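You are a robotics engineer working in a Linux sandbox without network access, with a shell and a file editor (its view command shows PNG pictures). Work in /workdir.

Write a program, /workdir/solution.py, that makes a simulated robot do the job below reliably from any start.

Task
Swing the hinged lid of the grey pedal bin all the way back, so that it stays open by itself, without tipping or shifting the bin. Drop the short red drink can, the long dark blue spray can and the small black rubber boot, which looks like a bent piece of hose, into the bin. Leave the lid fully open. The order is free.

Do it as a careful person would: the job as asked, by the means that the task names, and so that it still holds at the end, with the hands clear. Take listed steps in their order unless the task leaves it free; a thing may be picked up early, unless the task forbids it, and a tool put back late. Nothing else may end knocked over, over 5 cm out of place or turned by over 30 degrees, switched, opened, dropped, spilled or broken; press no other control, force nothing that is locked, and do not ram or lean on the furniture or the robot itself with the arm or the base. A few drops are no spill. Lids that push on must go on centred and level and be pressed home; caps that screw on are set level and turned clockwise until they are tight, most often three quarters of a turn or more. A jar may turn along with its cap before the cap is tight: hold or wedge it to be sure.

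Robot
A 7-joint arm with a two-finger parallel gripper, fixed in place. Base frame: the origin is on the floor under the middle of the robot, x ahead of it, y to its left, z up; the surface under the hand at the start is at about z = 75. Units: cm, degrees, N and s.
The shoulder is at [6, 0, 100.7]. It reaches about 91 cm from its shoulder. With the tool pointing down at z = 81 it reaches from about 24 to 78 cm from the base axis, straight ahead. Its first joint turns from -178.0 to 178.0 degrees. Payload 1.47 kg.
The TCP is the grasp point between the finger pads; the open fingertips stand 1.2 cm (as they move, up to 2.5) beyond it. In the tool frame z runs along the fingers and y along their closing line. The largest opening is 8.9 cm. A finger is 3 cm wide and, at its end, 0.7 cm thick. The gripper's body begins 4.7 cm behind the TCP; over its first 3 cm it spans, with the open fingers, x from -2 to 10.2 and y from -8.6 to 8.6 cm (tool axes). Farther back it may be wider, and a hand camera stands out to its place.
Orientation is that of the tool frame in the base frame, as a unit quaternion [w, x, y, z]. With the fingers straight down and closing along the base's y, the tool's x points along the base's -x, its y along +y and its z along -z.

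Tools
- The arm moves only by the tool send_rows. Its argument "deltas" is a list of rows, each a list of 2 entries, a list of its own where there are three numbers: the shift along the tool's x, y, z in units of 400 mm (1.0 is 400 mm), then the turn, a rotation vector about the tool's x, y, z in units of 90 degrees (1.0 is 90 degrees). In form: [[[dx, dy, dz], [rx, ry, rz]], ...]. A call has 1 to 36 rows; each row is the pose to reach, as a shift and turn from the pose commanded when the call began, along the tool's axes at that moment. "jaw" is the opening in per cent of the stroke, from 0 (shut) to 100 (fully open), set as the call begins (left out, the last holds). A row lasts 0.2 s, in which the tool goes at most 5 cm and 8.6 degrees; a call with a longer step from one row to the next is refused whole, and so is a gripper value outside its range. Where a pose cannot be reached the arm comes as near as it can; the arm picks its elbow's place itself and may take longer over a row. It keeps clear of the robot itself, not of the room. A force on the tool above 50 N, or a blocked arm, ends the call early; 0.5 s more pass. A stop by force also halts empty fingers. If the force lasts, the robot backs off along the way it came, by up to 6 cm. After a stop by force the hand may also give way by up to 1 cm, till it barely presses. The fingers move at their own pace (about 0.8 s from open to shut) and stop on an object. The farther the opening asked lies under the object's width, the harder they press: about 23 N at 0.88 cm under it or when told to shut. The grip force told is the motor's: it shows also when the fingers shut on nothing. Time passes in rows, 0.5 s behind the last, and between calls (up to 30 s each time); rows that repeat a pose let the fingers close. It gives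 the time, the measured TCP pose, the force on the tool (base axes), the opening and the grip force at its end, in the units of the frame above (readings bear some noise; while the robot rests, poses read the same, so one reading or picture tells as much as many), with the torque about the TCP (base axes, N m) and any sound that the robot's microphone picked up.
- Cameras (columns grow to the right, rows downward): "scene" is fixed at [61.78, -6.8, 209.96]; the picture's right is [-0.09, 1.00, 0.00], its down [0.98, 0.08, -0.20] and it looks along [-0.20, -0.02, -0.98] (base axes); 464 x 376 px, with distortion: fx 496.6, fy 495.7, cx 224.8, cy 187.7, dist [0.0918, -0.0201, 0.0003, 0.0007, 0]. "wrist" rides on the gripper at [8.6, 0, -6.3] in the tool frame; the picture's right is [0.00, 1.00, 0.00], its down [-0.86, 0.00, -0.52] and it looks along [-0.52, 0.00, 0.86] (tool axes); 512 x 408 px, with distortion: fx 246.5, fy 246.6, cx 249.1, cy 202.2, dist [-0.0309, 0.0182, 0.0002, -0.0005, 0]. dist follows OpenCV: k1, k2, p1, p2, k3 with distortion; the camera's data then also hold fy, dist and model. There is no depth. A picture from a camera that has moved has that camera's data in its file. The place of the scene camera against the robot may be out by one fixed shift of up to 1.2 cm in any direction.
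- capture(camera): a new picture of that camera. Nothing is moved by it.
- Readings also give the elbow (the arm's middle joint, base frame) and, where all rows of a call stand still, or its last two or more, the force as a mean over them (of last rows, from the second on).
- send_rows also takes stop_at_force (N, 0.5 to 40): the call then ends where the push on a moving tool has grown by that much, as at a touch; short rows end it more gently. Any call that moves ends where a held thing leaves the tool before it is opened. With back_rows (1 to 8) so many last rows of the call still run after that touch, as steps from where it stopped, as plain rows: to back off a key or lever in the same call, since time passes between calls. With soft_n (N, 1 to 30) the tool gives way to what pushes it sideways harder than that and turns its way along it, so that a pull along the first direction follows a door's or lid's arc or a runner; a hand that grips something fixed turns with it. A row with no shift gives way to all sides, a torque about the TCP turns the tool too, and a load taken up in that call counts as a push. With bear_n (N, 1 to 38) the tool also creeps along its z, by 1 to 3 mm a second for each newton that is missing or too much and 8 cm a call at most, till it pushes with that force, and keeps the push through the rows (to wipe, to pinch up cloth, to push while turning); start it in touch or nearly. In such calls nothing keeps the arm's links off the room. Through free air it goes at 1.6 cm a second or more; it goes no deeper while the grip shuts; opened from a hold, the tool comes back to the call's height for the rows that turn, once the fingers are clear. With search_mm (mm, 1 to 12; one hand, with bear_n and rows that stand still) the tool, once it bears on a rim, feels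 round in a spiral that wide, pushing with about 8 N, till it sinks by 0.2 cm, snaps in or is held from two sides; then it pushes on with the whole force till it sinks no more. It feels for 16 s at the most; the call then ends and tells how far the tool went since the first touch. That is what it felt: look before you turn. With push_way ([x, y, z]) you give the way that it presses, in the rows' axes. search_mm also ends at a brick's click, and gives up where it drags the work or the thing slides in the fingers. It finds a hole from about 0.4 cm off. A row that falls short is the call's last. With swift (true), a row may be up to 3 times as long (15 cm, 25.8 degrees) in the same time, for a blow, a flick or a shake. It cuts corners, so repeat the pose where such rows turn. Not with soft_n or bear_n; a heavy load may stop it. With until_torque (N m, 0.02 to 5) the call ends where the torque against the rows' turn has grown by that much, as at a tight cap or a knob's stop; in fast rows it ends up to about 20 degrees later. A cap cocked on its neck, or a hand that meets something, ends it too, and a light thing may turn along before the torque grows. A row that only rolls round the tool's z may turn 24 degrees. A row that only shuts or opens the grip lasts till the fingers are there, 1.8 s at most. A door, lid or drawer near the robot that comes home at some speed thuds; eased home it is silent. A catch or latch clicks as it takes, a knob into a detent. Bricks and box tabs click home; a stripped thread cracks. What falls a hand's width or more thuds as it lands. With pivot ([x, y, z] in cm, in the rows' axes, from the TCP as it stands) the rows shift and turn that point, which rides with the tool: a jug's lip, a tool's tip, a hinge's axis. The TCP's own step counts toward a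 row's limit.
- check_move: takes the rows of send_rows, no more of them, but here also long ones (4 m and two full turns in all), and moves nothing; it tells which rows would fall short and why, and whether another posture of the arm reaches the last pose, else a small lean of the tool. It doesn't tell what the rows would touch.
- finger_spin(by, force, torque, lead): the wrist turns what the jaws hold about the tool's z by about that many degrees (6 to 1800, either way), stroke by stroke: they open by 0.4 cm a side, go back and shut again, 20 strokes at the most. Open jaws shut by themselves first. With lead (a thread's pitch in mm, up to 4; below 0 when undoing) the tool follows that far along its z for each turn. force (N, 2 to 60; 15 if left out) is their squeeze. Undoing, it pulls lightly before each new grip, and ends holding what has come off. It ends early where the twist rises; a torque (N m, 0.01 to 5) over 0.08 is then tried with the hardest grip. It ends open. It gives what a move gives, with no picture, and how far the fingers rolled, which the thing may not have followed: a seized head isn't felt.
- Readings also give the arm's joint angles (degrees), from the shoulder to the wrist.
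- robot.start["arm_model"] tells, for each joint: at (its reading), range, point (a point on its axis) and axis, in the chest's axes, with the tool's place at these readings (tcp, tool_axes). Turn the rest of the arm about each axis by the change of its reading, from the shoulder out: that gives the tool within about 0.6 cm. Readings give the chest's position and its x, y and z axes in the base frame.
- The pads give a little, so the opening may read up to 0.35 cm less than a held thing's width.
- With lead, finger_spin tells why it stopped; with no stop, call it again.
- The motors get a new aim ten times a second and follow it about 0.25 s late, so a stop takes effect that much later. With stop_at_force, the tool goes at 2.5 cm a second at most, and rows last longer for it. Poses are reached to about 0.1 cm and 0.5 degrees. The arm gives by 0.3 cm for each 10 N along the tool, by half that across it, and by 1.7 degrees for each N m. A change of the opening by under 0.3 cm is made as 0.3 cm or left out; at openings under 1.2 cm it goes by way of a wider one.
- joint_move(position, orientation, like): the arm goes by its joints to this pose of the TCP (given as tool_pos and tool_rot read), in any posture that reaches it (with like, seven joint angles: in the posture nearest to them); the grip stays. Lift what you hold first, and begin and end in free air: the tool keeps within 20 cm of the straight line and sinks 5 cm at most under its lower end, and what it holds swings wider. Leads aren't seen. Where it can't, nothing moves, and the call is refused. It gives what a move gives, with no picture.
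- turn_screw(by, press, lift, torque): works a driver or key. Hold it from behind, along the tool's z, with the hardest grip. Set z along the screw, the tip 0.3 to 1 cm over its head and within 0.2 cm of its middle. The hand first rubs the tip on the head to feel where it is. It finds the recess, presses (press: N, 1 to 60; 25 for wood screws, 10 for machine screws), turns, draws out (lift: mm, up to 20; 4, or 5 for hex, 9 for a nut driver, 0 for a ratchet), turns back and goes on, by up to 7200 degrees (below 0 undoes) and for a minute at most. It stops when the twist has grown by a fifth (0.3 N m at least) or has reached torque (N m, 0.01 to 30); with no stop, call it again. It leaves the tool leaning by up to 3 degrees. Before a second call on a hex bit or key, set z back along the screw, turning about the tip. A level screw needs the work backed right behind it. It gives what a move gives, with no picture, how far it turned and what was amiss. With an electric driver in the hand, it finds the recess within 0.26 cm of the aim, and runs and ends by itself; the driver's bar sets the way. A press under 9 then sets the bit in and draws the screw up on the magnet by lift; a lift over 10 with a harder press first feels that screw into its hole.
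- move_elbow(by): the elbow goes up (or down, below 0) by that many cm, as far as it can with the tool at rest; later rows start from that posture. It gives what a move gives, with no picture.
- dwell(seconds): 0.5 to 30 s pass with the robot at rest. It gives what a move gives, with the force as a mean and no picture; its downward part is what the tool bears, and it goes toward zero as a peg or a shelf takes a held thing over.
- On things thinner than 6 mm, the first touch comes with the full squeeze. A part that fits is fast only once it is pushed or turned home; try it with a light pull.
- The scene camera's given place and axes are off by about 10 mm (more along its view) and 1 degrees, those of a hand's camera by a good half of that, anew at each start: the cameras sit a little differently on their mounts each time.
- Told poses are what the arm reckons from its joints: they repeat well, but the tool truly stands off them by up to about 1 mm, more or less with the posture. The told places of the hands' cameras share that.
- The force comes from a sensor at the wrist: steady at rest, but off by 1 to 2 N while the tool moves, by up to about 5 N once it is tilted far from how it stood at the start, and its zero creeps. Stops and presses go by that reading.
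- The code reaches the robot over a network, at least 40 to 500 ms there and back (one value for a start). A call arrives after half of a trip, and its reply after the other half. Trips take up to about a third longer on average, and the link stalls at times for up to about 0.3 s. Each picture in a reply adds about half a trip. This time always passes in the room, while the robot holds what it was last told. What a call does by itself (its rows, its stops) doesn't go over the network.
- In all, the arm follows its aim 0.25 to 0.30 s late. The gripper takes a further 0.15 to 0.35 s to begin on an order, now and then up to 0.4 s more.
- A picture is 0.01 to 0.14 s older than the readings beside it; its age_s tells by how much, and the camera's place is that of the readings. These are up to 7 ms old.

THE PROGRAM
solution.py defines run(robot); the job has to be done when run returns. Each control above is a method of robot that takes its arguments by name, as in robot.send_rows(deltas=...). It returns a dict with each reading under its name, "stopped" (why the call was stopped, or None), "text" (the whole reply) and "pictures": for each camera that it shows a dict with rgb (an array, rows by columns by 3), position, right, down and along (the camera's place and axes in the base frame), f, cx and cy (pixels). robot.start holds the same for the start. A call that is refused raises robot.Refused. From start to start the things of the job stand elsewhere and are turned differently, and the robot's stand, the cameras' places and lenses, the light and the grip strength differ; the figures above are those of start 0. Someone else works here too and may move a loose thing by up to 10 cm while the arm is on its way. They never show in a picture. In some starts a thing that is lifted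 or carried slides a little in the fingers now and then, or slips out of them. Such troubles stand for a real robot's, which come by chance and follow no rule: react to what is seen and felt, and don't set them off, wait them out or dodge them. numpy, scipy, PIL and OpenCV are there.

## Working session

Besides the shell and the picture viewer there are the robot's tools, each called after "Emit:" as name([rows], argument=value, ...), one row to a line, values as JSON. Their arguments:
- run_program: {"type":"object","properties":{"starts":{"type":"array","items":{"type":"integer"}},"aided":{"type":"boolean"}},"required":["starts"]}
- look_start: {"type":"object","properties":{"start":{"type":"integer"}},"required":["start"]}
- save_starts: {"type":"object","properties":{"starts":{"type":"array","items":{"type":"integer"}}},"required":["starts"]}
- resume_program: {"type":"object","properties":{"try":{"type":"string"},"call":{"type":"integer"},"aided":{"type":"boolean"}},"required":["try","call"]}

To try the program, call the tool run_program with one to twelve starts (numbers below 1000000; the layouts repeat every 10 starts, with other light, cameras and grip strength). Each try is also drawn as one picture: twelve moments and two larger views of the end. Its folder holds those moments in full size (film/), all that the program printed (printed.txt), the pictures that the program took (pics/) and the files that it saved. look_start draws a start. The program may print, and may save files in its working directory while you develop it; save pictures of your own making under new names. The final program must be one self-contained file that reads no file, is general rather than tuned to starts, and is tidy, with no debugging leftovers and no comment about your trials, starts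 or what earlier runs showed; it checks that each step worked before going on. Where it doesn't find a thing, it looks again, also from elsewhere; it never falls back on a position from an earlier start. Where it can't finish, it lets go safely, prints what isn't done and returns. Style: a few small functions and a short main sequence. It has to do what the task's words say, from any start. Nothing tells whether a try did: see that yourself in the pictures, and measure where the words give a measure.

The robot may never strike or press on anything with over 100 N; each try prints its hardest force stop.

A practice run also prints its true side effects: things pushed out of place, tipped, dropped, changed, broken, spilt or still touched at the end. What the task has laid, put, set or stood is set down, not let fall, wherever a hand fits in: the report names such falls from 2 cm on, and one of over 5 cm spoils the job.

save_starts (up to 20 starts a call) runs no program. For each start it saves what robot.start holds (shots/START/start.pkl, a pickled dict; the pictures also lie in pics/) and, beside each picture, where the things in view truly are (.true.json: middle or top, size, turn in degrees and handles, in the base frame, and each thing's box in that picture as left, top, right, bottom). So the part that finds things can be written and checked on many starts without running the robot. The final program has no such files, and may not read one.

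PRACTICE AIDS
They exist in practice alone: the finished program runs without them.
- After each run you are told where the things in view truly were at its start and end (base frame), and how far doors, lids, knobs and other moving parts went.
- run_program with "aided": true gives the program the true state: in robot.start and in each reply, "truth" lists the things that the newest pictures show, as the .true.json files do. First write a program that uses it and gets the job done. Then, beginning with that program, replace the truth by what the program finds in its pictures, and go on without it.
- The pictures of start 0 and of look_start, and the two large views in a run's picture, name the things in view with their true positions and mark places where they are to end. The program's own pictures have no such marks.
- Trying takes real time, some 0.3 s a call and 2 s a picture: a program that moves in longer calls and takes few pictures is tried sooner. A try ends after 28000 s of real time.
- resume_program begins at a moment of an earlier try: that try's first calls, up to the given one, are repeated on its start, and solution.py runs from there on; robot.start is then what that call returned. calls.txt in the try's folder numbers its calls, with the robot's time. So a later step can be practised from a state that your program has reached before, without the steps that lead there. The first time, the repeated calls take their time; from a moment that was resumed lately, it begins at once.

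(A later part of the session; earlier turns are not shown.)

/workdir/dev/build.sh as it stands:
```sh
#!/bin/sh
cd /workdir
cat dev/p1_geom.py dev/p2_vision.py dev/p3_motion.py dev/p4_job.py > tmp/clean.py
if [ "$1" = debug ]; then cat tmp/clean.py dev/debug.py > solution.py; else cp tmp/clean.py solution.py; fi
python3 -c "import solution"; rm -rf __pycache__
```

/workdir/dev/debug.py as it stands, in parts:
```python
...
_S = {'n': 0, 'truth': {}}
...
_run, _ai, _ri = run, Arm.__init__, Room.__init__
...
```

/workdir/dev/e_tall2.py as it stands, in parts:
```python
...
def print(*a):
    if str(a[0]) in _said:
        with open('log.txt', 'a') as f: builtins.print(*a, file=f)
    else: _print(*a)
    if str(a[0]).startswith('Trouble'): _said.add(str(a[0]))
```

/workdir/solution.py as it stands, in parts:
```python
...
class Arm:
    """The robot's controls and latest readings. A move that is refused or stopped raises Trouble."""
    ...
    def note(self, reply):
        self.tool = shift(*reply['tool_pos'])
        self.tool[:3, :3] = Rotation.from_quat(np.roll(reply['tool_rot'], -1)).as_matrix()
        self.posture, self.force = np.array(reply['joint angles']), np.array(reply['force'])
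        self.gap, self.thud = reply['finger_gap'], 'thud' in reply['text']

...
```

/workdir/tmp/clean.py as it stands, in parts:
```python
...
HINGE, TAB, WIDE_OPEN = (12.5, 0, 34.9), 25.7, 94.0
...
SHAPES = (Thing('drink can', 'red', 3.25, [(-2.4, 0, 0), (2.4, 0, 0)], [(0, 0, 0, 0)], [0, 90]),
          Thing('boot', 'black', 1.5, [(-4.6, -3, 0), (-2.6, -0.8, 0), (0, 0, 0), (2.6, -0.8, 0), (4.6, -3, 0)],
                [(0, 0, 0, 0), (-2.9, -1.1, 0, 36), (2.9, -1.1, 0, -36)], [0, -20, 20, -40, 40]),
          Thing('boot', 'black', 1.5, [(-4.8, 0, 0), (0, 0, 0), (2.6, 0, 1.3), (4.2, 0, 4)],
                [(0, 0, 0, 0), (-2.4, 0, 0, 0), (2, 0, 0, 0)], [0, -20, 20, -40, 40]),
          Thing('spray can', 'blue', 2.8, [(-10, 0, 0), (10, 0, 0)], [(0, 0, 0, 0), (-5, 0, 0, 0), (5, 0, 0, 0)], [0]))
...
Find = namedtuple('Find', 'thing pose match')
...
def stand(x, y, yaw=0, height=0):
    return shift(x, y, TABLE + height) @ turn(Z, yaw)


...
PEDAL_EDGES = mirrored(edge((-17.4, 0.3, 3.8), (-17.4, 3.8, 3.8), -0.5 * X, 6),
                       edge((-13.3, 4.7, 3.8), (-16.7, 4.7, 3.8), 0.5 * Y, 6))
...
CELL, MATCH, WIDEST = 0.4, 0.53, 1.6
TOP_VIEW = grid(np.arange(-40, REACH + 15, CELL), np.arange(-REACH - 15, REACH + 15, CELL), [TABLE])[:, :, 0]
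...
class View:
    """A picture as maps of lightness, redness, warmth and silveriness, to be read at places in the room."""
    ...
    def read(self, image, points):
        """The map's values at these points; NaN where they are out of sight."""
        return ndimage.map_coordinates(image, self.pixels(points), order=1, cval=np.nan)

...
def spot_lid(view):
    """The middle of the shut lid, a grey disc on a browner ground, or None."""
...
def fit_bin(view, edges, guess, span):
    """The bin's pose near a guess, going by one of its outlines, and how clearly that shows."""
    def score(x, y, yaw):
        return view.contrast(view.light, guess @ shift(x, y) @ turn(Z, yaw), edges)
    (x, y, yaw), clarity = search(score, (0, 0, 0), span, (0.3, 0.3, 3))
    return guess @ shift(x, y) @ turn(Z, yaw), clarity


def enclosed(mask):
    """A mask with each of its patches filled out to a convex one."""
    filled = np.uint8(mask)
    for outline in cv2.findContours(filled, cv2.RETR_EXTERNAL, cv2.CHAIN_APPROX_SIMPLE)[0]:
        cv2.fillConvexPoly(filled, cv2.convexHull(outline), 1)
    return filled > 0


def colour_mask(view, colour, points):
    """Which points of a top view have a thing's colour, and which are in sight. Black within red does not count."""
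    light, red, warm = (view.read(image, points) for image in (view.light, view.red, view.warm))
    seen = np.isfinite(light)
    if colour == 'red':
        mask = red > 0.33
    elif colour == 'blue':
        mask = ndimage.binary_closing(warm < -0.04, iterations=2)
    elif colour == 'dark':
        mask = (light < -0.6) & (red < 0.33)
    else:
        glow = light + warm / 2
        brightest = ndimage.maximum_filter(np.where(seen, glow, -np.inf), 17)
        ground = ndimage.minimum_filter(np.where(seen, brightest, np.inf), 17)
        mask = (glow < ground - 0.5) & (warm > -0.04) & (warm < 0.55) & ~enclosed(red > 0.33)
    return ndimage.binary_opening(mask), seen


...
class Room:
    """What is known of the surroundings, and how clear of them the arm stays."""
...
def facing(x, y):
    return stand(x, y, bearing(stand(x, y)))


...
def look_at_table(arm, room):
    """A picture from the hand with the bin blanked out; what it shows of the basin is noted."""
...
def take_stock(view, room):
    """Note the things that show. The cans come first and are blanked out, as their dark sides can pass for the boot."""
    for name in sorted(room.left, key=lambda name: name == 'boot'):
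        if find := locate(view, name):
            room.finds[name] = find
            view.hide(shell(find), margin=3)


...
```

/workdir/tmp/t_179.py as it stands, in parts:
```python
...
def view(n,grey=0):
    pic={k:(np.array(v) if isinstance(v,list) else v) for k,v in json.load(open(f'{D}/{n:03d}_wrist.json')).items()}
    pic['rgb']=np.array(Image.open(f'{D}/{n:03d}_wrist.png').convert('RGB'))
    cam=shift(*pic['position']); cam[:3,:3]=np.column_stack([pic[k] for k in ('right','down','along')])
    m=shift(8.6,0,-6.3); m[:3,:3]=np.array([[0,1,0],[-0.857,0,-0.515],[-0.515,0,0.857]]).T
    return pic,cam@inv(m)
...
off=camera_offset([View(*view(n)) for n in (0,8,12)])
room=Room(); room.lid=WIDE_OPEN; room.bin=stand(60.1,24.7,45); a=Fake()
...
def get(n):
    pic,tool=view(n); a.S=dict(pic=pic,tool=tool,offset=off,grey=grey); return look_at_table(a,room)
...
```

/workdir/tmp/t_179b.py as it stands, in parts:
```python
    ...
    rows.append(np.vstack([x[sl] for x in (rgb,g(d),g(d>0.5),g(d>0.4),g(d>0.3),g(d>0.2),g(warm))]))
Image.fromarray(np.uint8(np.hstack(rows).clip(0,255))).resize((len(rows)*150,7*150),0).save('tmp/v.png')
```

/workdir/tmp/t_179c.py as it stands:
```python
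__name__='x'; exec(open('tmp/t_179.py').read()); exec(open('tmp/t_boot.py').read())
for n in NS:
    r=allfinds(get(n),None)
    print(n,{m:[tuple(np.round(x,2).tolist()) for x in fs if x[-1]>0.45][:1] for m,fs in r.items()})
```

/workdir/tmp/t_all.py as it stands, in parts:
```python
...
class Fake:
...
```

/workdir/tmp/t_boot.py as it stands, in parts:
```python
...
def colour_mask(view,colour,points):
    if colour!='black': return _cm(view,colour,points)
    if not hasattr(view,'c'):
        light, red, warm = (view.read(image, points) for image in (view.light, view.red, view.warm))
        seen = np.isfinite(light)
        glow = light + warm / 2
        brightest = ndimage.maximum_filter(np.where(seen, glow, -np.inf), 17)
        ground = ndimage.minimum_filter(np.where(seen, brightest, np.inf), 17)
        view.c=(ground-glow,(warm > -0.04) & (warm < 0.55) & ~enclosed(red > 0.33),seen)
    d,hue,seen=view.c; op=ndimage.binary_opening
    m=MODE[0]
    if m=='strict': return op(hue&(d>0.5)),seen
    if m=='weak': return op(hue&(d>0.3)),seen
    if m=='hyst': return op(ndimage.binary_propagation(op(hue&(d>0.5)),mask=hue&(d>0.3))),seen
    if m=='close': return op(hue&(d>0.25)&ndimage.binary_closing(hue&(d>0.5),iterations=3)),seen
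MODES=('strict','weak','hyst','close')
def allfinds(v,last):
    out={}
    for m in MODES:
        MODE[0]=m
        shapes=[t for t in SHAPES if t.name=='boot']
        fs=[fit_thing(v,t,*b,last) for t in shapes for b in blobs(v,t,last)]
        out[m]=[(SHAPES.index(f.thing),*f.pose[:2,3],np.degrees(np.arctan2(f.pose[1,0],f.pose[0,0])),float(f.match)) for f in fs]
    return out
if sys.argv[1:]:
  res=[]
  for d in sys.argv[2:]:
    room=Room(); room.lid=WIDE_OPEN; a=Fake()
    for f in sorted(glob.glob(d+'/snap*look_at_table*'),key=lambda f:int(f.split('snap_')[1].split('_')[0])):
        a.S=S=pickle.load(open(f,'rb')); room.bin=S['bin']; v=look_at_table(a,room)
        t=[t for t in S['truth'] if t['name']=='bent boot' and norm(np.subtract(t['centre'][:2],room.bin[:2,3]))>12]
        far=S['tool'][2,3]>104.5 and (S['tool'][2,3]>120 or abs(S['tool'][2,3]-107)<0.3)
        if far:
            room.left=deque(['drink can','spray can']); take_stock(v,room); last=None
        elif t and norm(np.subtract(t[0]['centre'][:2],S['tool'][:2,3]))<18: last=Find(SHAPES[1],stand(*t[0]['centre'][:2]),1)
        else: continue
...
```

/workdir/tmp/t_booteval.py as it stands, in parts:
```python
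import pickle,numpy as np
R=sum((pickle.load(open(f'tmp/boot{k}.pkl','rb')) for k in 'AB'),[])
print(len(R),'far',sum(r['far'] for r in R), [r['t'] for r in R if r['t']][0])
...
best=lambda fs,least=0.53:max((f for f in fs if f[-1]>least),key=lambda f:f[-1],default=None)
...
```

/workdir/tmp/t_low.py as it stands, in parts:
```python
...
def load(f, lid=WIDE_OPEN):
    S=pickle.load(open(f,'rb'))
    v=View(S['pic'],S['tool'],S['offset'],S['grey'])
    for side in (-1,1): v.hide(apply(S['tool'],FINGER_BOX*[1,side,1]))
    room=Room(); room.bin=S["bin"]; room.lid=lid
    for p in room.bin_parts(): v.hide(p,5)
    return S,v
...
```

View /workdir/tmp/v_false.png

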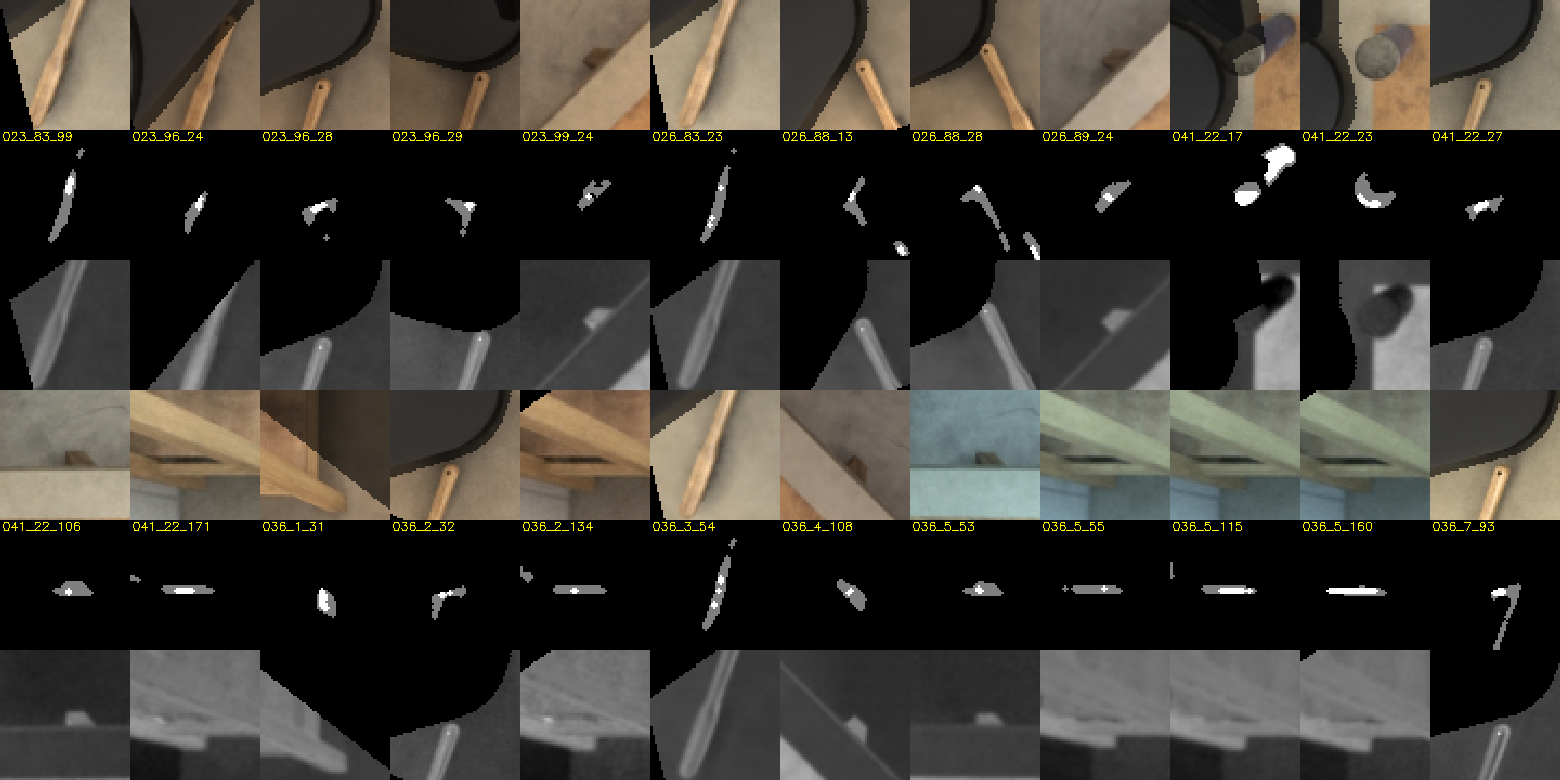

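View /workdir/tmp/v_miss.png

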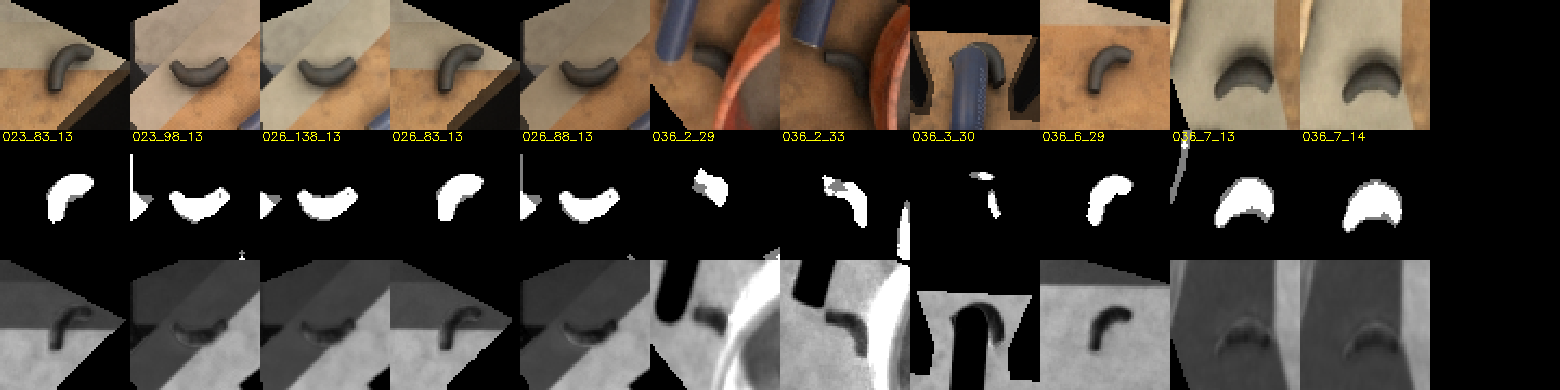

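```bash
cd /workdir && cat > tmp/t_bootstat.py <<'EOF'
__name__='x'; exec(open('tmp/t_179.py').read()); room179=room; exec(open('tmp/t_boot.py').read()); exec(open('tmp/t_booteval.py').read())
P=TOP_VIEW+1.5*Z
def stat(v,c):
    MODE[0]='hyst'; m,seen=colour_mask(v,'black',P); L=ndimage.label(m)[0]
    d=np.where(m,norm(P[...,:2]-c,axis=-1),1e9); b=L==L.ravel()[d.argmin()]
    ring=ndimage.binary_dilation(b,iterations=7)&~ndimage.binary_dilation(b,iterations=3)&seen
    w=v.read(v.warm,P); l=v.read(v.light,P); dd=v.c[0]
    return np.r_[np.percentile(w[b],[25,50,75]),np.percentile(w[ring],[15,50]),np.median(l[b]),np.median(dd[b]),np.mean(dd[b]>0.5)]
np.set_printoptions(precision=2,suppress=True,linewidth=200)
print('179'); 
for n in (143,150,157,172,175): print(stat(get(n),(56.5,41)))
T=[];F=[]; rm=Room(); rm.lid=WIDE_OPEN; k=0
for r in R:
    t=r['t']; f=best(r['finds']['hyst'])
    if not f: continue
    false=not t or np.hypot(f[1]-t['centre'][0],f[2]-t['centre'][1])>5
    k+=1
    if not false and k%2: continue
    a.S=S=pickle.load(open(r['f'],'rb')); rm.bin=S['bin']; v=look_at_table(a,rm)
    (F if false else T).append(stat(v,np.array(f[1:3])))
for nm,A in (('true',T),('false',F)): print(nm,len(A)); print(np.percentile(A,[0,5,25,50,75,95,100],axis=0))
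EOF
OMP_NUM_THREADS=1 python3 tmp/t_bootstat.py | tail -n +2
```

```text
179
[ 0.14  0.21  0.25  0.23  0.25 -1.02  0.51  0.51]
[ 0.11  0.19  0.24  0.24  0.25 -1.06  0.52  0.55]
[ 0.14  0.21  0.26  0.23  0.26 -0.99  0.49  0.48]
[ 0.11  0.18  0.24  0.24  0.25 -1.    0.49  0.48]
[ 0.1   0.17  0.23  0.24  0.25 -1.02  0.49  0.48]
true 201
[[ 0.06  0.11  0.21 -0.19  0.24 -1.31  0.51  0.53]
 [ 0.1   0.15  0.24  0.23  0.27 -1.16  0.6   0.77]
 [ 0.12  0.19  0.28  0.26  0.62 -0.99  0.66  0.86]
 [ 0.15  0.22  0.32  0.62  0.65 -0.9   0.7   0.89]
 [ 0.16  0.25  0.4   0.64  0.67 -0.83  0.76  0.95]
 [ 0.17  0.27  0.42  0.66  0.69 -0.73  0.87  0.99]
 [ 0.19  0.28  0.44  0.68  0.72 -0.64  0.98  1.  ]]
false 94
[[ 0.05  0.13  0.22  0.15  0.18 -1.09  0.36  0.13]
 [ 0.07  0.2   0.25  0.18  0.2  -1.    0.39  0.16]
 [ 0.22  0.25  0.29  0.22  0.27 -0.91  0.4   0.2 ]
 [ 0.25  0.28  0.31  0.23  0.33 -0.8   0.41  0.27]
 [ 0.28  0.31  0.33  0.29  0.35 -0.72  0.45  0.35]
 [ 0.4   0.43  0.47  0.46  0.6  -0.53  0.62  0.69]
 [ 0.43  0.46  0.51  0.46  0.69 -0.48  0.72  0.8 ]]
```

```bash
cd /workdir && python3 - <<'EOF'
s=open('tmp/t_boot.py').read()
s=s.replace("~enclosed(red > 0.33),seen)","~enclosed(red > 0.33),seen,warm)").replace("d,hue,seen=view.c","d,hue,seen,warm=view.c")
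s=s.replace("MODES=('strict','weak','hyst','close')","""    if m=='w18': return op(hue&(d>np.where(warm<0.18,0.3,0.5))),seen
    if m=='w15': return op(hue&(d>np.where(warm<0.15,0.25,0.5))),seen
    if m=='lin': return op(hue&(d>np.interp(warm,(0.12,0.25),(0.25,0.5)))),seen
MODES=('strict','w18','w15','lin')""")
s=s[:s.index('if sys.argv[1:]:')]+'''if sys.argv[1:]:
  R=pickle.load(open(f'tmp/boot{sys.argv[1]}.pkl','rb')); room=Room(); room.lid=WIDE_OPEN; a=Fake()
  for r in R:
    if not any(f[-1]>0.42 for fs in r['finds'].values() for f in fs):
        r['finds']={m:[] for m in MODES}; continue
    a.S=S=pickle.load(open(r['f'],'rb')); room.bin=S['bin']; v=look_at_table(a,room); last=None
    if r['far']: room.left=deque(['drink can','spray can']); take_stock(v,room)
    else: last=Find(SHAPES[1],stand(*r['t']['centre'][:2]),1)
    r['finds']=allfinds(v,last)
  pickle.dump(R,open(f'tmp/boot2{sys.argv[1]}.pkl','wb'))
'''
open('tmp/t_boot2.py','w').write(s)
EOF
sed 's/t_boot.py/t_boot2.py/' tmp/t_179c.py > tmp/t_179d.py; OMP_NUM_THREADS=1 python3 tmp/t_179d.py
for k in A B; do (OMP_NUM_THREADS=1 nohup python3 tmp/t_boot2.py $k > tmp/boot$k.log 2>&1 &); done
for i in $(seq 52); do sleep 10; pgrep -f t_boot2.py >/dev/null || break; done
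```

```text
143 {'strict': [(1.0, 57.35, 40.93, -46.67, 0.57)], 'w18': [(1.0, 56.56, 40.59, 176.67, 0.72)], 'w15': [(1.0, 56.9, 40.9, 176.67, 0.7)], 'lin': [(1.0, 56.92, 40.84, 176.67, 0.79)]}
145 {'strict': [(1.0, 55.77, 40.51, -55.0, 0.49)], 'w18': [(1.0, 55.92, 40.92, 173.33, 0.73)], 'w15': [(1.0, 55.8, 40.85, 176.67, 0.71)], 'lin': [(1.0, 56.06, 40.72, 176.67, 0.79)]}
150 {'strict': [], 'w18': [(1.0, 56.47, 40.78, 175.0, 0.68)], 'w15': [(1.0, 56.26, 40.76, 173.33, 0.79)], 'lin': [(1.0, 56.36, 40.89, 173.33, 0.8)]}
157 {'strict': [], 'w18': [(1.0, 56.79, 40.45, 178.33, 0.7)], 'w15': [(1.0, 57.14, 40.64, 176.67, 0.68)], 'lin': [(1.0, 56.73, 40.84, 175.0, 0.75)]}
160 {'strict': [(1.0, 56.23, 40.77, -50.0, 0.51)], 'w18': [(1.0, 56.39, 41.05, -180.0, 0.7)], 'w15': [(1.0, 56.25, 40.98, -180.0, 0.66)], 'lin': [(1.0, 56.14, 41.01, 178.33, 0.77)]}
162 {'strict': [], 'w18': [], 'w15': [], 'lin': []}
165 {'strict': [], 'w18': [(1.0, 57.38, 40.87, 176.67, 0.8)], 'w15': [(1.0, 57.67, 40.87, -180.0, 0.76)], 'lin': [(1.0, 57.13, 40.91, 178.33, 0.84)]}
167 {'strict': [], 'w18': [], 'w15': [], 'lin': []}
172 {'strict': [], 'w18': [(1.0, 56.54, 40.92, 173.33, 0.74)], 'w15': [(1.0, 56.54, 40.93, 173.33, 0.75)], 'lin': [(1.0, 56.64, 40.97, 173.33, 0.82)]}
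175 {'strict': [], 'w18': [(1.0, 56.85, 41.09, 175.0, 0.77)], 'w15': [(2.0, 58.58, 40.44, -121.67, 0.7)], 'lin': [(1.0, 57.13, 41.04, -180.0, 0.84)]}
184 {'strict': [], 'w18': [], 'w15': [], 'lin': []}
188 {'strict': [], 'w18': [], 'w15': [], 'lin': []}
```

```bash
cd /workdir && for i in $(seq 56); do pgrep -f t_boot2.py >/dev/null || break; sleep 10; done; cat tmp/boot?.log; sed -e 's/tmp\/boot{k}/tmp\/boot2{k}/' -e '/^if __name__/,$d' tmp/t_booteval.py > tmp/t_booteval2.py; echo "for m in ('strict','w18','w15','lin'): ev(m,lambda F:best(F[m]))" >> tmp/t_booteval2.py; python3 tmp/t_booteval2.py | tail -n +2 | sed 's/| miss \([0-9]*\).*/| miss \1/'
```

```text
strict true 405 | near err med [-0.08 -1.82] p50/90/max [0.25 0.58 0.96] | false 7 [('041_22_21', 49, 3, 0.71), ('041_22_27', 47, 4, 0.55), ('036_9_61', 52, 38, 0.72), ('036_9_83', 51, 37, 0.76), ('036_9_95', 53, 37, 0.77), ('036_9_107', 53, 37, 0.77), ('036_9_119', 53, 37, 0.8)] | miss 102
w18 true 411 | near err med [-0.09 -1.83] p50/90/max [0.26 0.58 1.38] | false 8 [('021_118_22', 11, 88, 0.74), ('041_22_21', 49, 3, 0.67), ('036_9_61', 52, 38, 0.77), ('036_9_65', 52, 38, 0.8), ('036_9_83', 53, 37, 0.76), ('036_9_95', 54, 37, 0.73), ('036_9_107', 54, 37, 0.74), ('036_9_119', 53, 36, 0.73)] | miss 102
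w15 true 411 | near err med [-0.08 -1.82] p50/90/max [0.2  0.57 1.52] | false 7 [('041_22_21', 49, 3, 0.7), ('036_9_61', 52, 38, 0.76), ('036_9_65', 52, 39, 0.77), ('036_9_83', 53, 37, 0.76), ('036_9_95', 54, 37, 0.73), ('036_9_107', 54, 37, 0.74), ('036_9_119', 54, 37, 0.75)] | miss 102
lin true 410 | near err med [-0.08 -1.82] p50/90/max [0.23 0.59 1.47] | false 8 [('023_83_100', 64, 59, 0.57), ('041_22_21', 49, 3, 0.67), ('036_9_61', 52, 39, 0.77), ('036_9_65', 53, 40, 0.85), ('036_9_83', 51, 38, 0.72), ('036_9_95', 54, 37, 0.73), ('036_9_107', 54, 37, 0.74), ('036_9_119', 54, 37, 0.77)] | miss 102
```

```bash
cd /workdir && cat > tmp/t_show2.py <<'EOF'
import sys; items=sys.argv[1:]; sys.argv=sys.argv[:1]
__name__='x'; exec(open('tmp/t_boot2.py').read())
room=Room(); room.lid=WIDE_OPEN; a=Fake(); cols=[]
for it in items:
    tag,x,y=it.split(','); r_,s_,n_=tag.split('_'); c=float(x),float(y)
    fn=glob.glob(f'runs/{r_}_start{s_}/snap_{int(n_):02d}_*')[0]
    a.S=S=pickle.load(open(fn,'rb')); room.bin=S['bin']; v=look_at_table(a,room)
    print(tag,room.bin[:2,3].round(1),[(t['name'],t.get('centre')) for t in S['truth'] if 'boot' in t['name'] or 'can' in t['name']])
    P=TOP_VIEW+1.5*Z; MODE[0]='lin'; m,seen=colour_mask(v,'black',P); MODE[0]='strict'; s,_=colour_mask(v,'black',P)
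    i,j=int((c[0]+40)/CELL),int((c[1]+105)/CELL); sl=np.s_[max(i-40,0):i+40,max(j-40,0):j+40]
    rgb=np.nan_to_num(np.stack([v.read(np.float32(v.lens['rgb'][...,k]),P) for k in range(3)],-1)); rgb[~seen]*=0.4
    g=lambda x:np.repeat(np.nan_to_num(x)[...,None]*255.,3,-1)
    cols.append(np.vstack([cv2.resize(np.uint8(x[sl].clip(0,255)),(200,200),interpolation=0) for x in (rgb,g(m*0.5+s*0.5))]))
Image.fromarray(np.hstack(cols)).save('tmp/v.png')
EOF
python3 tmp/t_show2.py 036_9_61,52,38 036_9_65,52,38 036_9_83,52,38 023_83_100,64,59 021_118_22,11,88 041_22_21,49,3
```

```text
036_9_61 [60.  24.8] [('drink can', [57.1, 41.9, 78.2]), ('bent boot', [56.5, 20.6, 78.8]), ('spray can', [51.3, 37.1, 85.3])]
036_9_65 [60.  24.8] [('drink can', [57.1, 41.9, 78.2]), ('bent boot', [56.5, 20.6, 78.8]), ('spray can', [51.3, 37.1, 85.3])]
036_9_83 [60.  24.8] [('drink can', [60.6, 28.9, 80.6]), ('bent boot', [56.5, 20.5, 78.8]), ('spray can', [51.3, 37.1, 85.3])]
023_83_100 [ 54.9 -25.1] [('drink can', [59.1, -19.5, 80.5]), ('bent boot', [49.0, -30.3, 82.2]), ('spray can', [52.1, -24.0, 87.7])]
021_118_22 [56.3 21.2] [('drink can', [62.7, 16.4, 80.6]), ('bent boot', [53.0, 13.0, 79.7]), ('spray can', [56.0, 21.2, 83.7])]
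041_22_21 [ 59.8 -20.2] [('drink can', [56.3, -18.1, 80.7]), ('bent boot', [67.6, -15.5, 78.9]), ('spray can', [49.5, 2.9, 85.3])]
```

View /workdir/tmp/v.png

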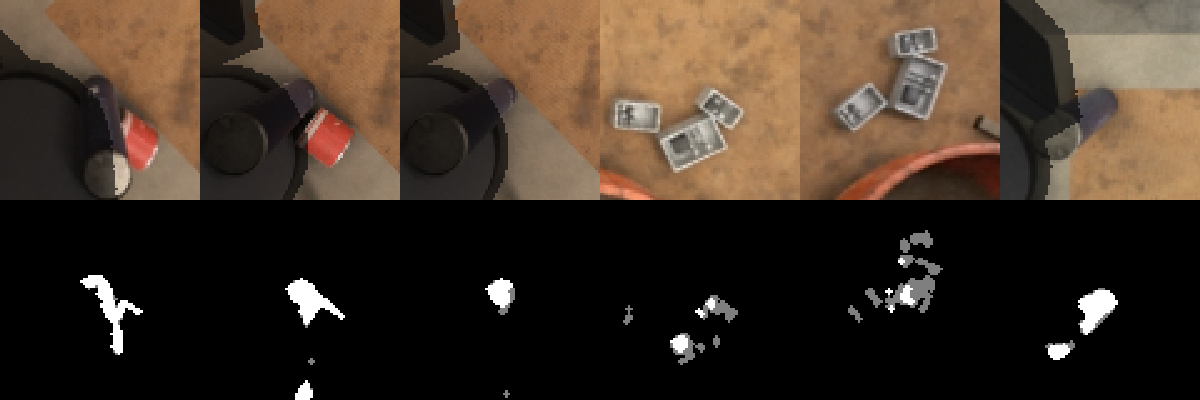

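```bash
cd /workdir && cat > tmp/t_bootstat2.py <<'EOF'
__name__='x'; exec(open('tmp/t_179.py').read()); exec(open('tmp/t_boot2.py').read()); exec(open('tmp/t_booteval2.py').read().split('print(len')[0])
best=lambda fs,least=0.53:max((f for f in fs if f[-1]>least),key=lambda f:f[-1],default=None)
P=TOP_VIEW+1.5*Z
def stat(v,c):
    MODE[0]='lin'; m,seen=colour_mask(v,'black',P); MODE[0]='strict'; s,_=colour_mask(v,'black',P)
    b=m&~s&(norm(P[...,:2]-c,axis=-1)<6)
    l=v.read(v.light,P)
    return np.r_[b.sum(),np.percentile(l[b],[10,50,90]) if b.any() else [np.nan]*3]
np.set_printoptions(precision=2,suppress=True,linewidth=200)
for n in (143,150,157,172,175): print(179,stat(get(n),(56.5,41)))
rm=Room(); rm.lid=WIDE_OPEN
def load(fn):
    a.S=S=pickle.load(open(fn,'rb')); rm.bin=S['bin']; return look_at_table(a,rm)
print('metal',stat(load(glob.glob('runs/023_start83/snap_100_*')[0]),(64,59)),stat(load(glob.glob('runs/021_start118/snap_22_*')[0]),(11,88)))
T=[]
for r in R[::3]:
    f=best(r['finds']['lin'])
    if f and r['t']: T.append(stat(load(r['f']),np.array(f[1:3])))
T=np.array(T); print(len(T),(T[:,0]>20).sum()); print(np.nanpercentile(T[T[:,0]>20],[0,10,50,90,100],axis=0))
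EOF
OMP_NUM_THREADS=1 python3 tmp/t_bootstat2.py
```

```text
179 [81.   -1.06 -0.96 -0.88]
179 [108.    -1.14  -0.94  -0.83]
179 [79.   -1.06 -0.91 -0.84]
179 [111.    -1.09  -0.92  -0.83]
179 [126.    -1.22  -0.97  -0.85]
metal [71.   -0.4  -0.29 -0.18] [163.    -0.36  -0.24  -0.13]
131 10
[[22.   -1.13 -0.94 -0.82]
 [23.8  -1.04 -0.92 -0.82]
 [27.5  -0.91 -0.74 -0.71]
 [67.1  -0.7  -0.64 -0.59]
 [68.   -0.69 -0.62 -0.57]]
```

```bash
cd /workdir && python3 - <<'EOF'
p='dev/p2_vision.py'; s=open(p).read()
old='''        mask = (glow < ground - 0.5) & (warm > -0.04) & (warm < 0.55) & ~enclosed(red > 0.33)
'''
new='''        sheen = (light < -0.55) & (warm < 0.2)
        mask = (ground - glow > np.where(sheen, 0.25, 0.5)) & (warm > -0.04) & (warm < 0.55) & ~enclosed(red > 0.33)
'''
assert old in s; s=s.replace(old,new)
old='''    """Which points of a top view have a thing's colour, and which are in sight. Black within red does not count."""
'''
new='''    """Which points of a top view have a thing's colour, and which are in sight.

    Black is what is much darker than its ground, or a little darker with rubber's grey sheen, and not within red.
    """
'''
assert old in s; s=s.replace(old,new); open(p,'w').write(s)
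s=open('tmp/t_boot2.py').read()
s=s.replace("    if colour!='black': return","    if colour!='black' or MODE[0]=='new': return").replace("MODES=('strict','w18','w15','lin')","MODES=('new',)").replace("tmp/boot2","tmp/boot3")
open('tmp/t_boot3.py','w').write(s)
EOF
cat dev/p1_geom.py dev/p2_vision.py dev/p3_motion.py dev/p4_job.py > tmp/clean.py
sed 's/t_boot.py/t_boot3.py/' tmp/t_179c.py > tmp/t_179d.py; OMP_NUM_THREADS=1 python3 tmp/t_179d.py
for k in A B; do (OMP_NUM_THREADS=1 nohup python3 tmp/t_boot3.py $k > tmp/boot$k.log 2>&1 &); done
for i in $(seq 53); do sleep 10; pgrep -f t_boot3.py >/dev/null || break; done; pgrep -f t_boot3.py
```

```text
143 {'new': [(1.0, 57.01, 41.08, 175.0, 0.8)]}
145 {'new': [(1.0, 56.08, 41.02, 173.33, 0.79)]}
150 {'new': [(1.0, 56.27, 40.77, 173.33, 0.81)]}
157 {'new': [(1.0, 57.01, 40.78, 178.33, 0.77)]}
160 {'new': [(1.0, 56.55, 41.03, 178.33, 0.76)]}
162 {'new': []}
165 {'new': [(1.0, 57.19, 40.88, 176.67, 0.82)]}
167 {'new': []}
172 {'new': [(1.0, 56.6, 40.91, 173.33, 0.81)]}
175 {'new': [(1.0, 56.88, 41.17, 175.0, 0.83)]}
184 {'new': []}
188 {'new': []}
```

```bash
cd /workdir && cat tmp/boot?.log; sed -e 's/tmp\/boot{k}/tmp\/boot3{k}/' -e '/^if __name__/,$d' tmp/t_booteval.py > tmp/t_booteval3.py; echo "ev('new',lambda F:best(F['new']))" >> tmp/t_booteval3.py; python3 tmp/t_booteval3.py | tail -n +2 | sed 's/| miss \([0-9]*\).*/| miss \1/'; dev/build.sh; awk 'length>120' solution.py; grep -ci 'truth\|debug' solution.py; wc -l solution.py; cp solution.py tmp/solution_v7.py; diff tmp/solution_v6.py solution.py
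```

```text
new true 424 | near err med [-0.1  -1.82] p50/90/max [0.21 0.61 1.35] | false 8 [('041_22_21', 49, 3, 0.67), ('036_9_61', 52, 38, 0.78), ('036_9_65', 53, 39, 0.85), ('036_9_71', 51, 39, 0.65), ('036_9_83', 51, 38, 0.74), ('036_9_95', 54, 38, 0.75), ('036_9_107', 54, 38, 0.71), ('036_9_119', 54, 37, 0.78)] | miss 102
0
822 solution.py
218c218,221
<     """Which points of a top view have a thing's colour, and which are in sight. Black within red does not count."""
---
>     """Which points of a top view have a thing's colour, and which are in sight.
> 
>     Black is what is much darker than its ground, or a little darker with rubber's grey sheen, and not within red.
>     """
231c234,235
<         mask = (glow < ground - 0.5) & (warm > -0.04) & (warm < 0.55) & ~enclosed(red > 0.33)
---
>         sheen = (light < -0.55) & (warm < 0.2)
>         mask = (ground - glow > np.where(sheen, 0.25, 0.5)) & (warm > -0.04) & (warm < 0.55) & ~enclosed(red > 0.33)
```

Emit:
run_program(starts=[179])

```text
start 179: the program ran to its end; ended at 293 s after 132 calls; force stops 0; side effects: none; picture: runs/044_start179/film.png
truly, at the start (base frame, cm): pedal bin lid middle [60.0, 24.7, 111.3], turned to -0.0 degrees (shut 0.0, open 94.0); drink can middle [44.8, 38.0, 78.2], turned 71.0 degrees; bent boot middle [27.9, 55.7, 76.4], turned -82.0 degrees; spray can middle [62.2, 51.9, 77.8], turned 41.0 degrees
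truly, at the end (base frame, cm): pedal bin lid middle [70.6, 35.2, 122.4], turned to 94.0 degrees (shut 0.0, open 94.0); drink can middle [60.8, 31.7, 80.6], turned 19.0 degrees; bent boot middle [58.6, 19.8, 78.9], turned -82.0 degrees; spray can middle [62.0, 27.5, 89.0], turned 34.0 degrees
truly, parts that move: pedal bin lid turns from 0 (shut) to 94 (open) degrees: -0 at the start, -0 to 94 on the way, 94 at the end; pedal turns from 0 (shut) to 6 (open) degrees: -0 at the start, -0 to -0 on the way, -0 at the end
Trouble with the spray can: stopped in row 4: the held thing left the tool; the commanded pose is now the measured one.
```

```bash
cd /workdir && cat dev/resume34.py; sed -n 132,146p runs/043_start179/calls.txt | cut -c1-170; cat > tmp/t_179e.py <<'EOF'
__name__='x'; exec(open('tmp/t_179.py').read())
print(grey.tolist(),off.tolist())
v=View(*view(8),off); m=spot_lid(v); b,c=fit_bin(v,PEDAL_EDGES,facing(*m),(0.6,0.6,90)); print(b[:2,3],np.degrees(np.arctan2(b[1,0],b[0,0])),c)
EOF
python3 tmp/t_179e.py
```

```text
def _a(s, robot):
    _S.setdefault('arm', s); s.robot, s.path = robot, None; s.note(robot.start)
    s.offset, s.grey, s.first_views = np.array([0.078, 0.111, 0.033]), np.array([5.165, 5.131, 5.098]), [0, 0, 0]
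def _r(s):
    _ri(s); _S['room'] = s; s.bin = stand(28.49, -56.66, -45); s.lid = WIDE_OPEN; s.left = deque(['boot'])
Arm.__init__, Room.__init__ = _a, _r
132 273.6 s joint_move
133 273.9 s capture
134 276.0 s joint_move
135 277.6 s joint_move
136 277.9 s capture
137 280.0 s joint_move
138 280.2 s capture
139 283.6 s joint_move
140 285.3 s joint_move
141 287.5 s joint_move
142 287.8 s capture
143 290.4 s joint_move
144 291.9 s joint_move
145 292.2 s capture
146 296.2 s joint_move
[5.432610511779785, 5.390480041503906, 5.326248645782471] [-0.5888888888888881, 0.5666666666666683, 0.6499999999999986]
[59.97962523 25.47630821] 46.516217296928396 0.75432235
```

```bash
cd /workdir && cat > dev/resume179.py <<'EOF'
def _a(s, robot):
    _S.setdefault('arm', s); s.robot, s.path = robot, None; s.note(robot.start)
    s.offset, s.grey, s.first_views = np.array([-0.589, 0.567, 0.65]), np.array([5.433, 5.390, 5.326]), [0, 0, 0]
def _r(s):
    _ri(s); _S['room'] = s; s.bin = stand(60.0, 25.0, 45.5); s.lid = WIDE_OPEN; s.left = deque(['boot'])
Arm.__init__, Room.__init__ = _a, _r
EOF
dev/build.sh debug; cat dev/resume179.py >> solution.py
```

```text
(no output)
```

Emit:
resume_program(try="043_start179", call=145)

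```text
start 179: the program ran to its end; ended at 401 s after 49 calls; force stops 0; side effects: none; picture: runs/045_start179/film.png
truly, at the start (base frame, cm): pedal bin lid middle [60.0, 24.7, 111.3], turned to -0.0 degrees (shut 0.0, open 94.0); drink can middle [44.8, 38.0, 78.2], turned 71.0 degrees; bent boot middle [27.9, 55.7, 76.4], turned -82.0 degrees; spray can middle [62.2, 51.9, 77.8], turned 41.0 degrees
truly, at the end (base frame, cm): pedal bin lid middle [70.6, 35.2, 122.4], turned to 94.0 degrees (shut 0.0, open 94.0); drink can middle [63.1, 30.6, 80.5], turned 15.0 degrees; waste bin top [60.1, 24.7, 77.4], turned -45.0 degrees; bent boot middle [55.2, 17.8, 81.1], turned -25.0 degrees; spray can middle [60.3, 23.3, 80.2], turned 13.0 degrees
truly, parts that move: pedal bin lid turns from 0 (shut) to 94 (open) degrees: -0 at the start, -0 to 94 on the way, 94 at the end; pedal turns from 0 (shut) to 6 (open) degrees: -0 at the start, -0 to -0 on the way, -0 at the end
Trouble with the boot: stopped in row 7: the held thing left the tool; the commanded pose is now the measured
```

```bash
cd /workdir && dev/build.sh && cmp solution.py tmp/solution_v7.py && echo clean
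```

```text
clean
```

Emit:
run_program(starts=[180,181,182,183,184,185,186,187,188,189])

```text
start 180: the program ran to its end; ended at 214 s after 116 calls; force stops 0; side effects: none; picture: runs/046_start180/film.png
truly, at the start (base frame, cm): pedal bin lid middle [59.9, -25.0, 111.3], turned to -0.0 degrees (shut 0.0, open 94.0); drink can middle [41.4, 12.1, 78.2], turned 74.0 degrees; bent boot middle [53.3, 11.2, 76.4], turned 128.0 degrees; spray can middle [65.7, 19.2, 77.8], turned 73.0 degrees
truly, at the end (base frame, cm): pedal bin lid middle [74.8, -25.0, 122.4], turned to 94.0 degrees (shut 0.0, open 94.0); drink can middle [52.6, -21.3, 80.7], turned 111.0 degrees; bent boot middle [53.5, -30.3, 78.8], turned -27.0 degrees; spray can middle [60.4, -20.6, 87.8], turned 96.0 degrees
truly, parts that move: pedal bin lid turns from 0 (shut) to 94 (open) degrees: -0 at the start, -0 to 94 on the way, 94 at the end; pedal turns from 0 (shut) to 6 (open) degrees: -0 at the start, -0 to -0 on the way, -0 at the end

start 181: the program ran to its end; ended at 239 s after 112 calls; force stops 0; side effects: none; picture: runs/046_start181/film.png
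truly, at the start (base frame, cm): pedal bin lid middle [59.9, -15.0, 111.3], turned to -0.0 degrees (shut 0.0, open 94.0); drink can middle [59.8, 30.4, 78.2], turned 129.0 degrees; bent boot middle [44.6, 29.9, 76.4], turned -68.0 degrees; spray can middle [58.9, 6.2, 77.8], turned 16.0 degrees
truly, at the end (base frame, cm): pedal bin lid middle [74.8, -15.0, 122.4], turned to 94.0 degrees (shut 0.0, open 94.0); drink can middle [66.2, -19.1, 80.5], turned 135.0 degrees; bent boot middle [60.8, -15.8, 78.8], turned -131.0 degrees; spray can middle [57.8, -16.6, 82.8], turned -53.0 degrees
truly, parts that move: pedal bin lid turns from 0 (shut) to 94 (open) degrees: -0 at the start, -0 to 94 on the way, 94 at the end; pedal turns from 0 (shut) to 6 (open) degrees: -0 at the start, -0 to -0 on the way, -0 at the end

start 182: the program ran to its end; ended at 503 s after 231 calls; force stops 0; side effects: none; picture: runs/046_start182/film.png
truly, at the start (base frame, cm): pedal bin lid middle [59.9, -20.0, 111.3], turned to -0.0 degrees (shut 0.0, open 94.0); drink can middle [45.4, 18.0, 78.2], turned 58.0 degrees; bent boot middle [61.2, 28.7, 76.4], turned 95.0 degrees; spray can middle [71.3, 0.0, 77.8], turned 164.0 degrees
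truly, at the end (base frame, cm): pedal bin lid middle [74.8, -20.0, 122.4], turned to 94.0 degrees (shut 0.0, open 94.0); drink can middle [65.4, -23.6, 80.6], turned -15.0 degrees; bent boot middle [52.5, -18.7, 78.8], turned 36.0 degrees; spray can middle [59.6, -18.9, 87.7], turned -109.0 degrees
truly, parts that move: pedal bin lid turns from 0 (shut) to 94 (open) degrees: -0 at the start, -0 to 94 on the way, 94 at the end; pedal turns from 0 (shut) to 6 (open) degrees: -0 at the start, -0 to -0 on the way, -0 at the end
Trouble with the drink can: stopped in row 6: the held thing left the tool; the commanded pose is now the measured one.
Trouble with the drink can: it was lost on the way.
Trouble with the drink can: the grip missed.
Trouble with the drink can: the hand fell short.

start 183: the program ran to its end; ended at 223 s after 106 calls; force stops 0; side effects: none; picture: runs/046_start183/film.png
truly, at the start (base frame, cm): pedal bin lid middle [54.9, -25.0, 111.3], turned to -0.0 degrees (shut 0.0, open 94.0); drink can middle [46.9, 4.8, 78.2], turned -8.0 degrees; bent boot middle [42.6, 25.6, 76.4], turned 153.0 degrees; spray can middle [71.0, 5.7, 77.8], turned 178.0 degrees
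truly, at the end (base frame, cm): pedal bin lid middle [69.8, -25.0, 122.4], turned to 94.0 degrees (shut 0.0, open 94.0); drink can middle [58.0, -17.8, 80.6], turned -23.0 degrees; bent boot middle [52.7, -30.5, 78.8], turned -54.0 degrees; spray can middle [57.3, -21.3, 87.8], turned -150.0 degrees
truly, parts that move: pedal bin lid turns from 0 (shut) to 94 (open) degrees: -0 at the start, -0 to 94 on the way, 94 at the end; pedal turns from 0 (shut) to 6 (open) degrees: -0 at the start, -0 to -0 on the way, -0 at the end

start 184: the program ran to its end; ended at 281 s after 127 calls; force stops 0; side effects: none; picture: runs/046_start184/film.png
truly, at the start (base frame, cm): pedal bin lid middle [28.2, -56.5, 111.3], turned to -0.0 degrees (shut 0.0, open 94.0); drink can middle [44.8, -25.6, 78.2], turned -111.0 degrees; bent boot middle [63.1, -20.9, 76.4], turned 111.0 degrees; spray can middle [58.1, -57.2, 77.8], turned 136.0 degrees
truly, at the end (base frame, cm): pedal bin lid middle [38.7, -67.0, 122.4], turned to 94.0 degrees (shut 0.0, open 94.0); drink can middle [28.1, -52.3, 80.7], turned 111.0 degrees; waste bin top [28.3, -56.6, 77.4], turned -135.0 degrees; bent boot middle [25.4, -60.8, 78.8], turned 123.0 degrees; spray can middle [32.4, -55.9, 87.6], turned -131.0 degrees
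truly, parts that move: pedal bin lid turns from 0 (shut) to 94 (open) degrees: -0 at the start, -0 to 94 on the way, 94 at the end; pedal turns from 0 (shut) to 6 (open) degrees: -0 at the start, -0 to -0 on the way, -0 at the end

start 185: the program ran to its end; ended at 231 s after 112 calls; force stops 0; side effects: none; picture: runs/046_start185/film.png
truly, at the start (base frame, cm): pedal bin lid middle [59.9, -20.0, 111.3], turned to -0.0 degrees (shut 0.0, open 94.0); drink can middle [46.0, 0.1, 78.2], turned -178.0 degrees; bent boot middle [52.1, 44.3, 76.4], turned 113.0 degrees; spray can middle [64.9, 22.6, 77.8], turned -72.0 degrees
truly, at the end (base frame, cm): pedal bin lid middle [74.8, -20.0, 122.4], turned to 94.0 degrees (shut 0.0, open 94.0); drink can middle [63.6, -25.8, 80.6], turned -165.0 degrees; bent boot middle [63.0, -13.2, 78.8], turned -158.0 degrees; spray can middle [57.6, -19.7, 87.7], turned -29.0 degrees
truly, parts that move: pedal bin lid turns from 0 (shut) to 94 (open) degrees: -0 at the start, -0 to 94 on the way, 94 at the end; pedal turns from 0 (shut) to 6 (open) degrees: -0 at the start, -0 to -0 on the way, -0 at the end

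start 186: the program ran to its end; ended at 254 s after 115 calls; force stops 0; side effects: none; picture: runs/046_start186/film.png
truly, at the start (base frame, cm): pedal bin lid middle [59.9, -15.0, 111.3], turned to -0.0 degrees (shut 0.0, open 94.0); drink can middle [57.4, 13.2, 78.2], turned 36.0 degrees; bent boot middle [65.5, 41.4, 76.4], turned -178.0 degrees; spray can middle [80.0, 10.3, 77.8], turned -148.0 degrees
truly, at the end (base frame, cm): pedal bin lid middle [74.8, -15.0, 122.4], turned to 94.0 degrees (shut 0.0, open 94.0); drink can middle [67.4, -16.8, 80.6], turned -11.0 degrees; waste bin top [60.0, -15.0, 77.4], turned -90.0 degrees; bent boot middle [55.1, -10.3, 78.8], turned -112.0 degrees; spray can middle [62.3, -17.8, 87.4], turned 167.0 degrees
truly, parts that move: pedal bin lid turns from 0 (shut) to 94 (open) degrees: -0 at the start, -0 to 94 on the way, 94 at the end; pedal turns from 0 (shut) to 6 (open) degrees: -0 at the start, -0 to -0 on the way, -0 at the end

start 187: the program ran to its end; ended at 232 s after 113 calls; force stops 0; side effects: none; picture: runs/046_start187/film.png
truly, at the start (base frame, cm): pedal bin lid middle [59.9, -20.0, 111.3], turned to -0.0 degrees (shut 0.0, open 94.0); drink can middle [71.6, 2.0, 78.2], turned 78.0 degrees; bent boot middle [45.4, 28.5, 76.4], turned -83.0 degrees; spray can middle [59.1, 15.6, 77.8], turned -169.0 degrees
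truly, at the end (base frame, cm): pedal bin lid middle [74.8, -20.0, 122.4], turned to 94.0 degrees (shut 0.0, open 94.0); drink can middle [66.9, -17.3, 80.5], turned 29.0 degrees; waste bin top [60.0, -20.0, 77.4], turned -90.0 degrees; bent boot middle [64.1, -20.7, 78.8], turned -58.0 degrees; spray can middle [62.2, -16.2, 85.5], turned 149.0 degrees
truly, parts that move: pedal bin lid turns from 0 (shut) to 94 (open) degrees: -0 at the start, -0 to 94 on the way, 94 at the end; pedal turns from 0 (shut) to 6 (open) degrees: -0 at the start, -0 to -0 on the way, -0 at the end

start 188: the program ran to its end; ended at 222 s after 112 calls; force stops 0; side effects: none; picture: runs/046_start188/film.png
truly, at the start (base frame, cm): pedal bin lid middle [56.5, 21.1, 111.3], turned to -0.0 degrees (shut 0.0, open 94.0); drink can middle [31.1, 23.6, 78.2], turned -104.0 degrees; bent boot middle [18.6, 38.2, 76.4], turned -72.0 degrees; spray can middle [25.7, 54.7, 77.8], turned -52.0 degrees
truly, at the end (base frame, cm): pedal bin lid middle [67.0, 31.7, 122.4], turned to 94.0 degrees (shut 0.0, open 94.0); drink can middle [62.2, 25.5, 80.5], turned -165.0 degrees; waste bin top [56.6, 21.2, 77.4], turned -45.0 degrees; bent boot middle [53.4, 13.8, 78.8], turned 7.0 degrees; spray can middle [55.0, 29.4, 87.7], turned -118.0 degrees
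truly, parts that move: pedal bin lid turns from 0 (shut) to 94 (open) degrees: -0 at the start, -0 to 94 on the way, 94 at the end; pedal turns from 0 (shut) to 6 (open) degrees: -0 at the start, -0 to -0 on the way, -0 at the end

start 189: the program ran to its end; ended at 298 s after 131 calls; force stops 0; side effects: none; picture: runs/046_start189/film.png
truly, at the start (base frame, cm): pedal bin lid middle [60.0, 24.7, 111.3], turned to -0.0 degrees (shut 0.0, open 94.0); drink can middle [44.8, 38.0, 78.2], turned 71.0 degrees; bent boot middle [27.9, 55.7, 76.4], turned -82.0 degrees; spray can middle [62.2, 51.9, 77.8], turned 41.0 degrees
truly, at the end (base frame, cm): pedal bin lid middle [70.6, 35.2, 122.4], turned to 94.0 degrees (shut 0.0, open 94.0); drink can middle [57.7, 17.3, 83.0], turned -20.0 degrees; waste bin top [60.1, 24.8, 77.4], turned -45.0 degrees; bent boot middle [61.0, 21.1, 78.8], turned -129.0 degrees; spray can middle [60.8, 27.3, 81.7], turned -18.0 degrees
truly, parts that move: pedal bin lid turns from 0 (shut) to 94 (open) degrees: -0 at the start, -0 to 94 on the way, 94 at the end; pedal turns from 0 (shut) to 6 (open) degrees: -0 at the start, -0 to -0 on the way, -0 at the end
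Trouble with the drink can: it has moved.
```

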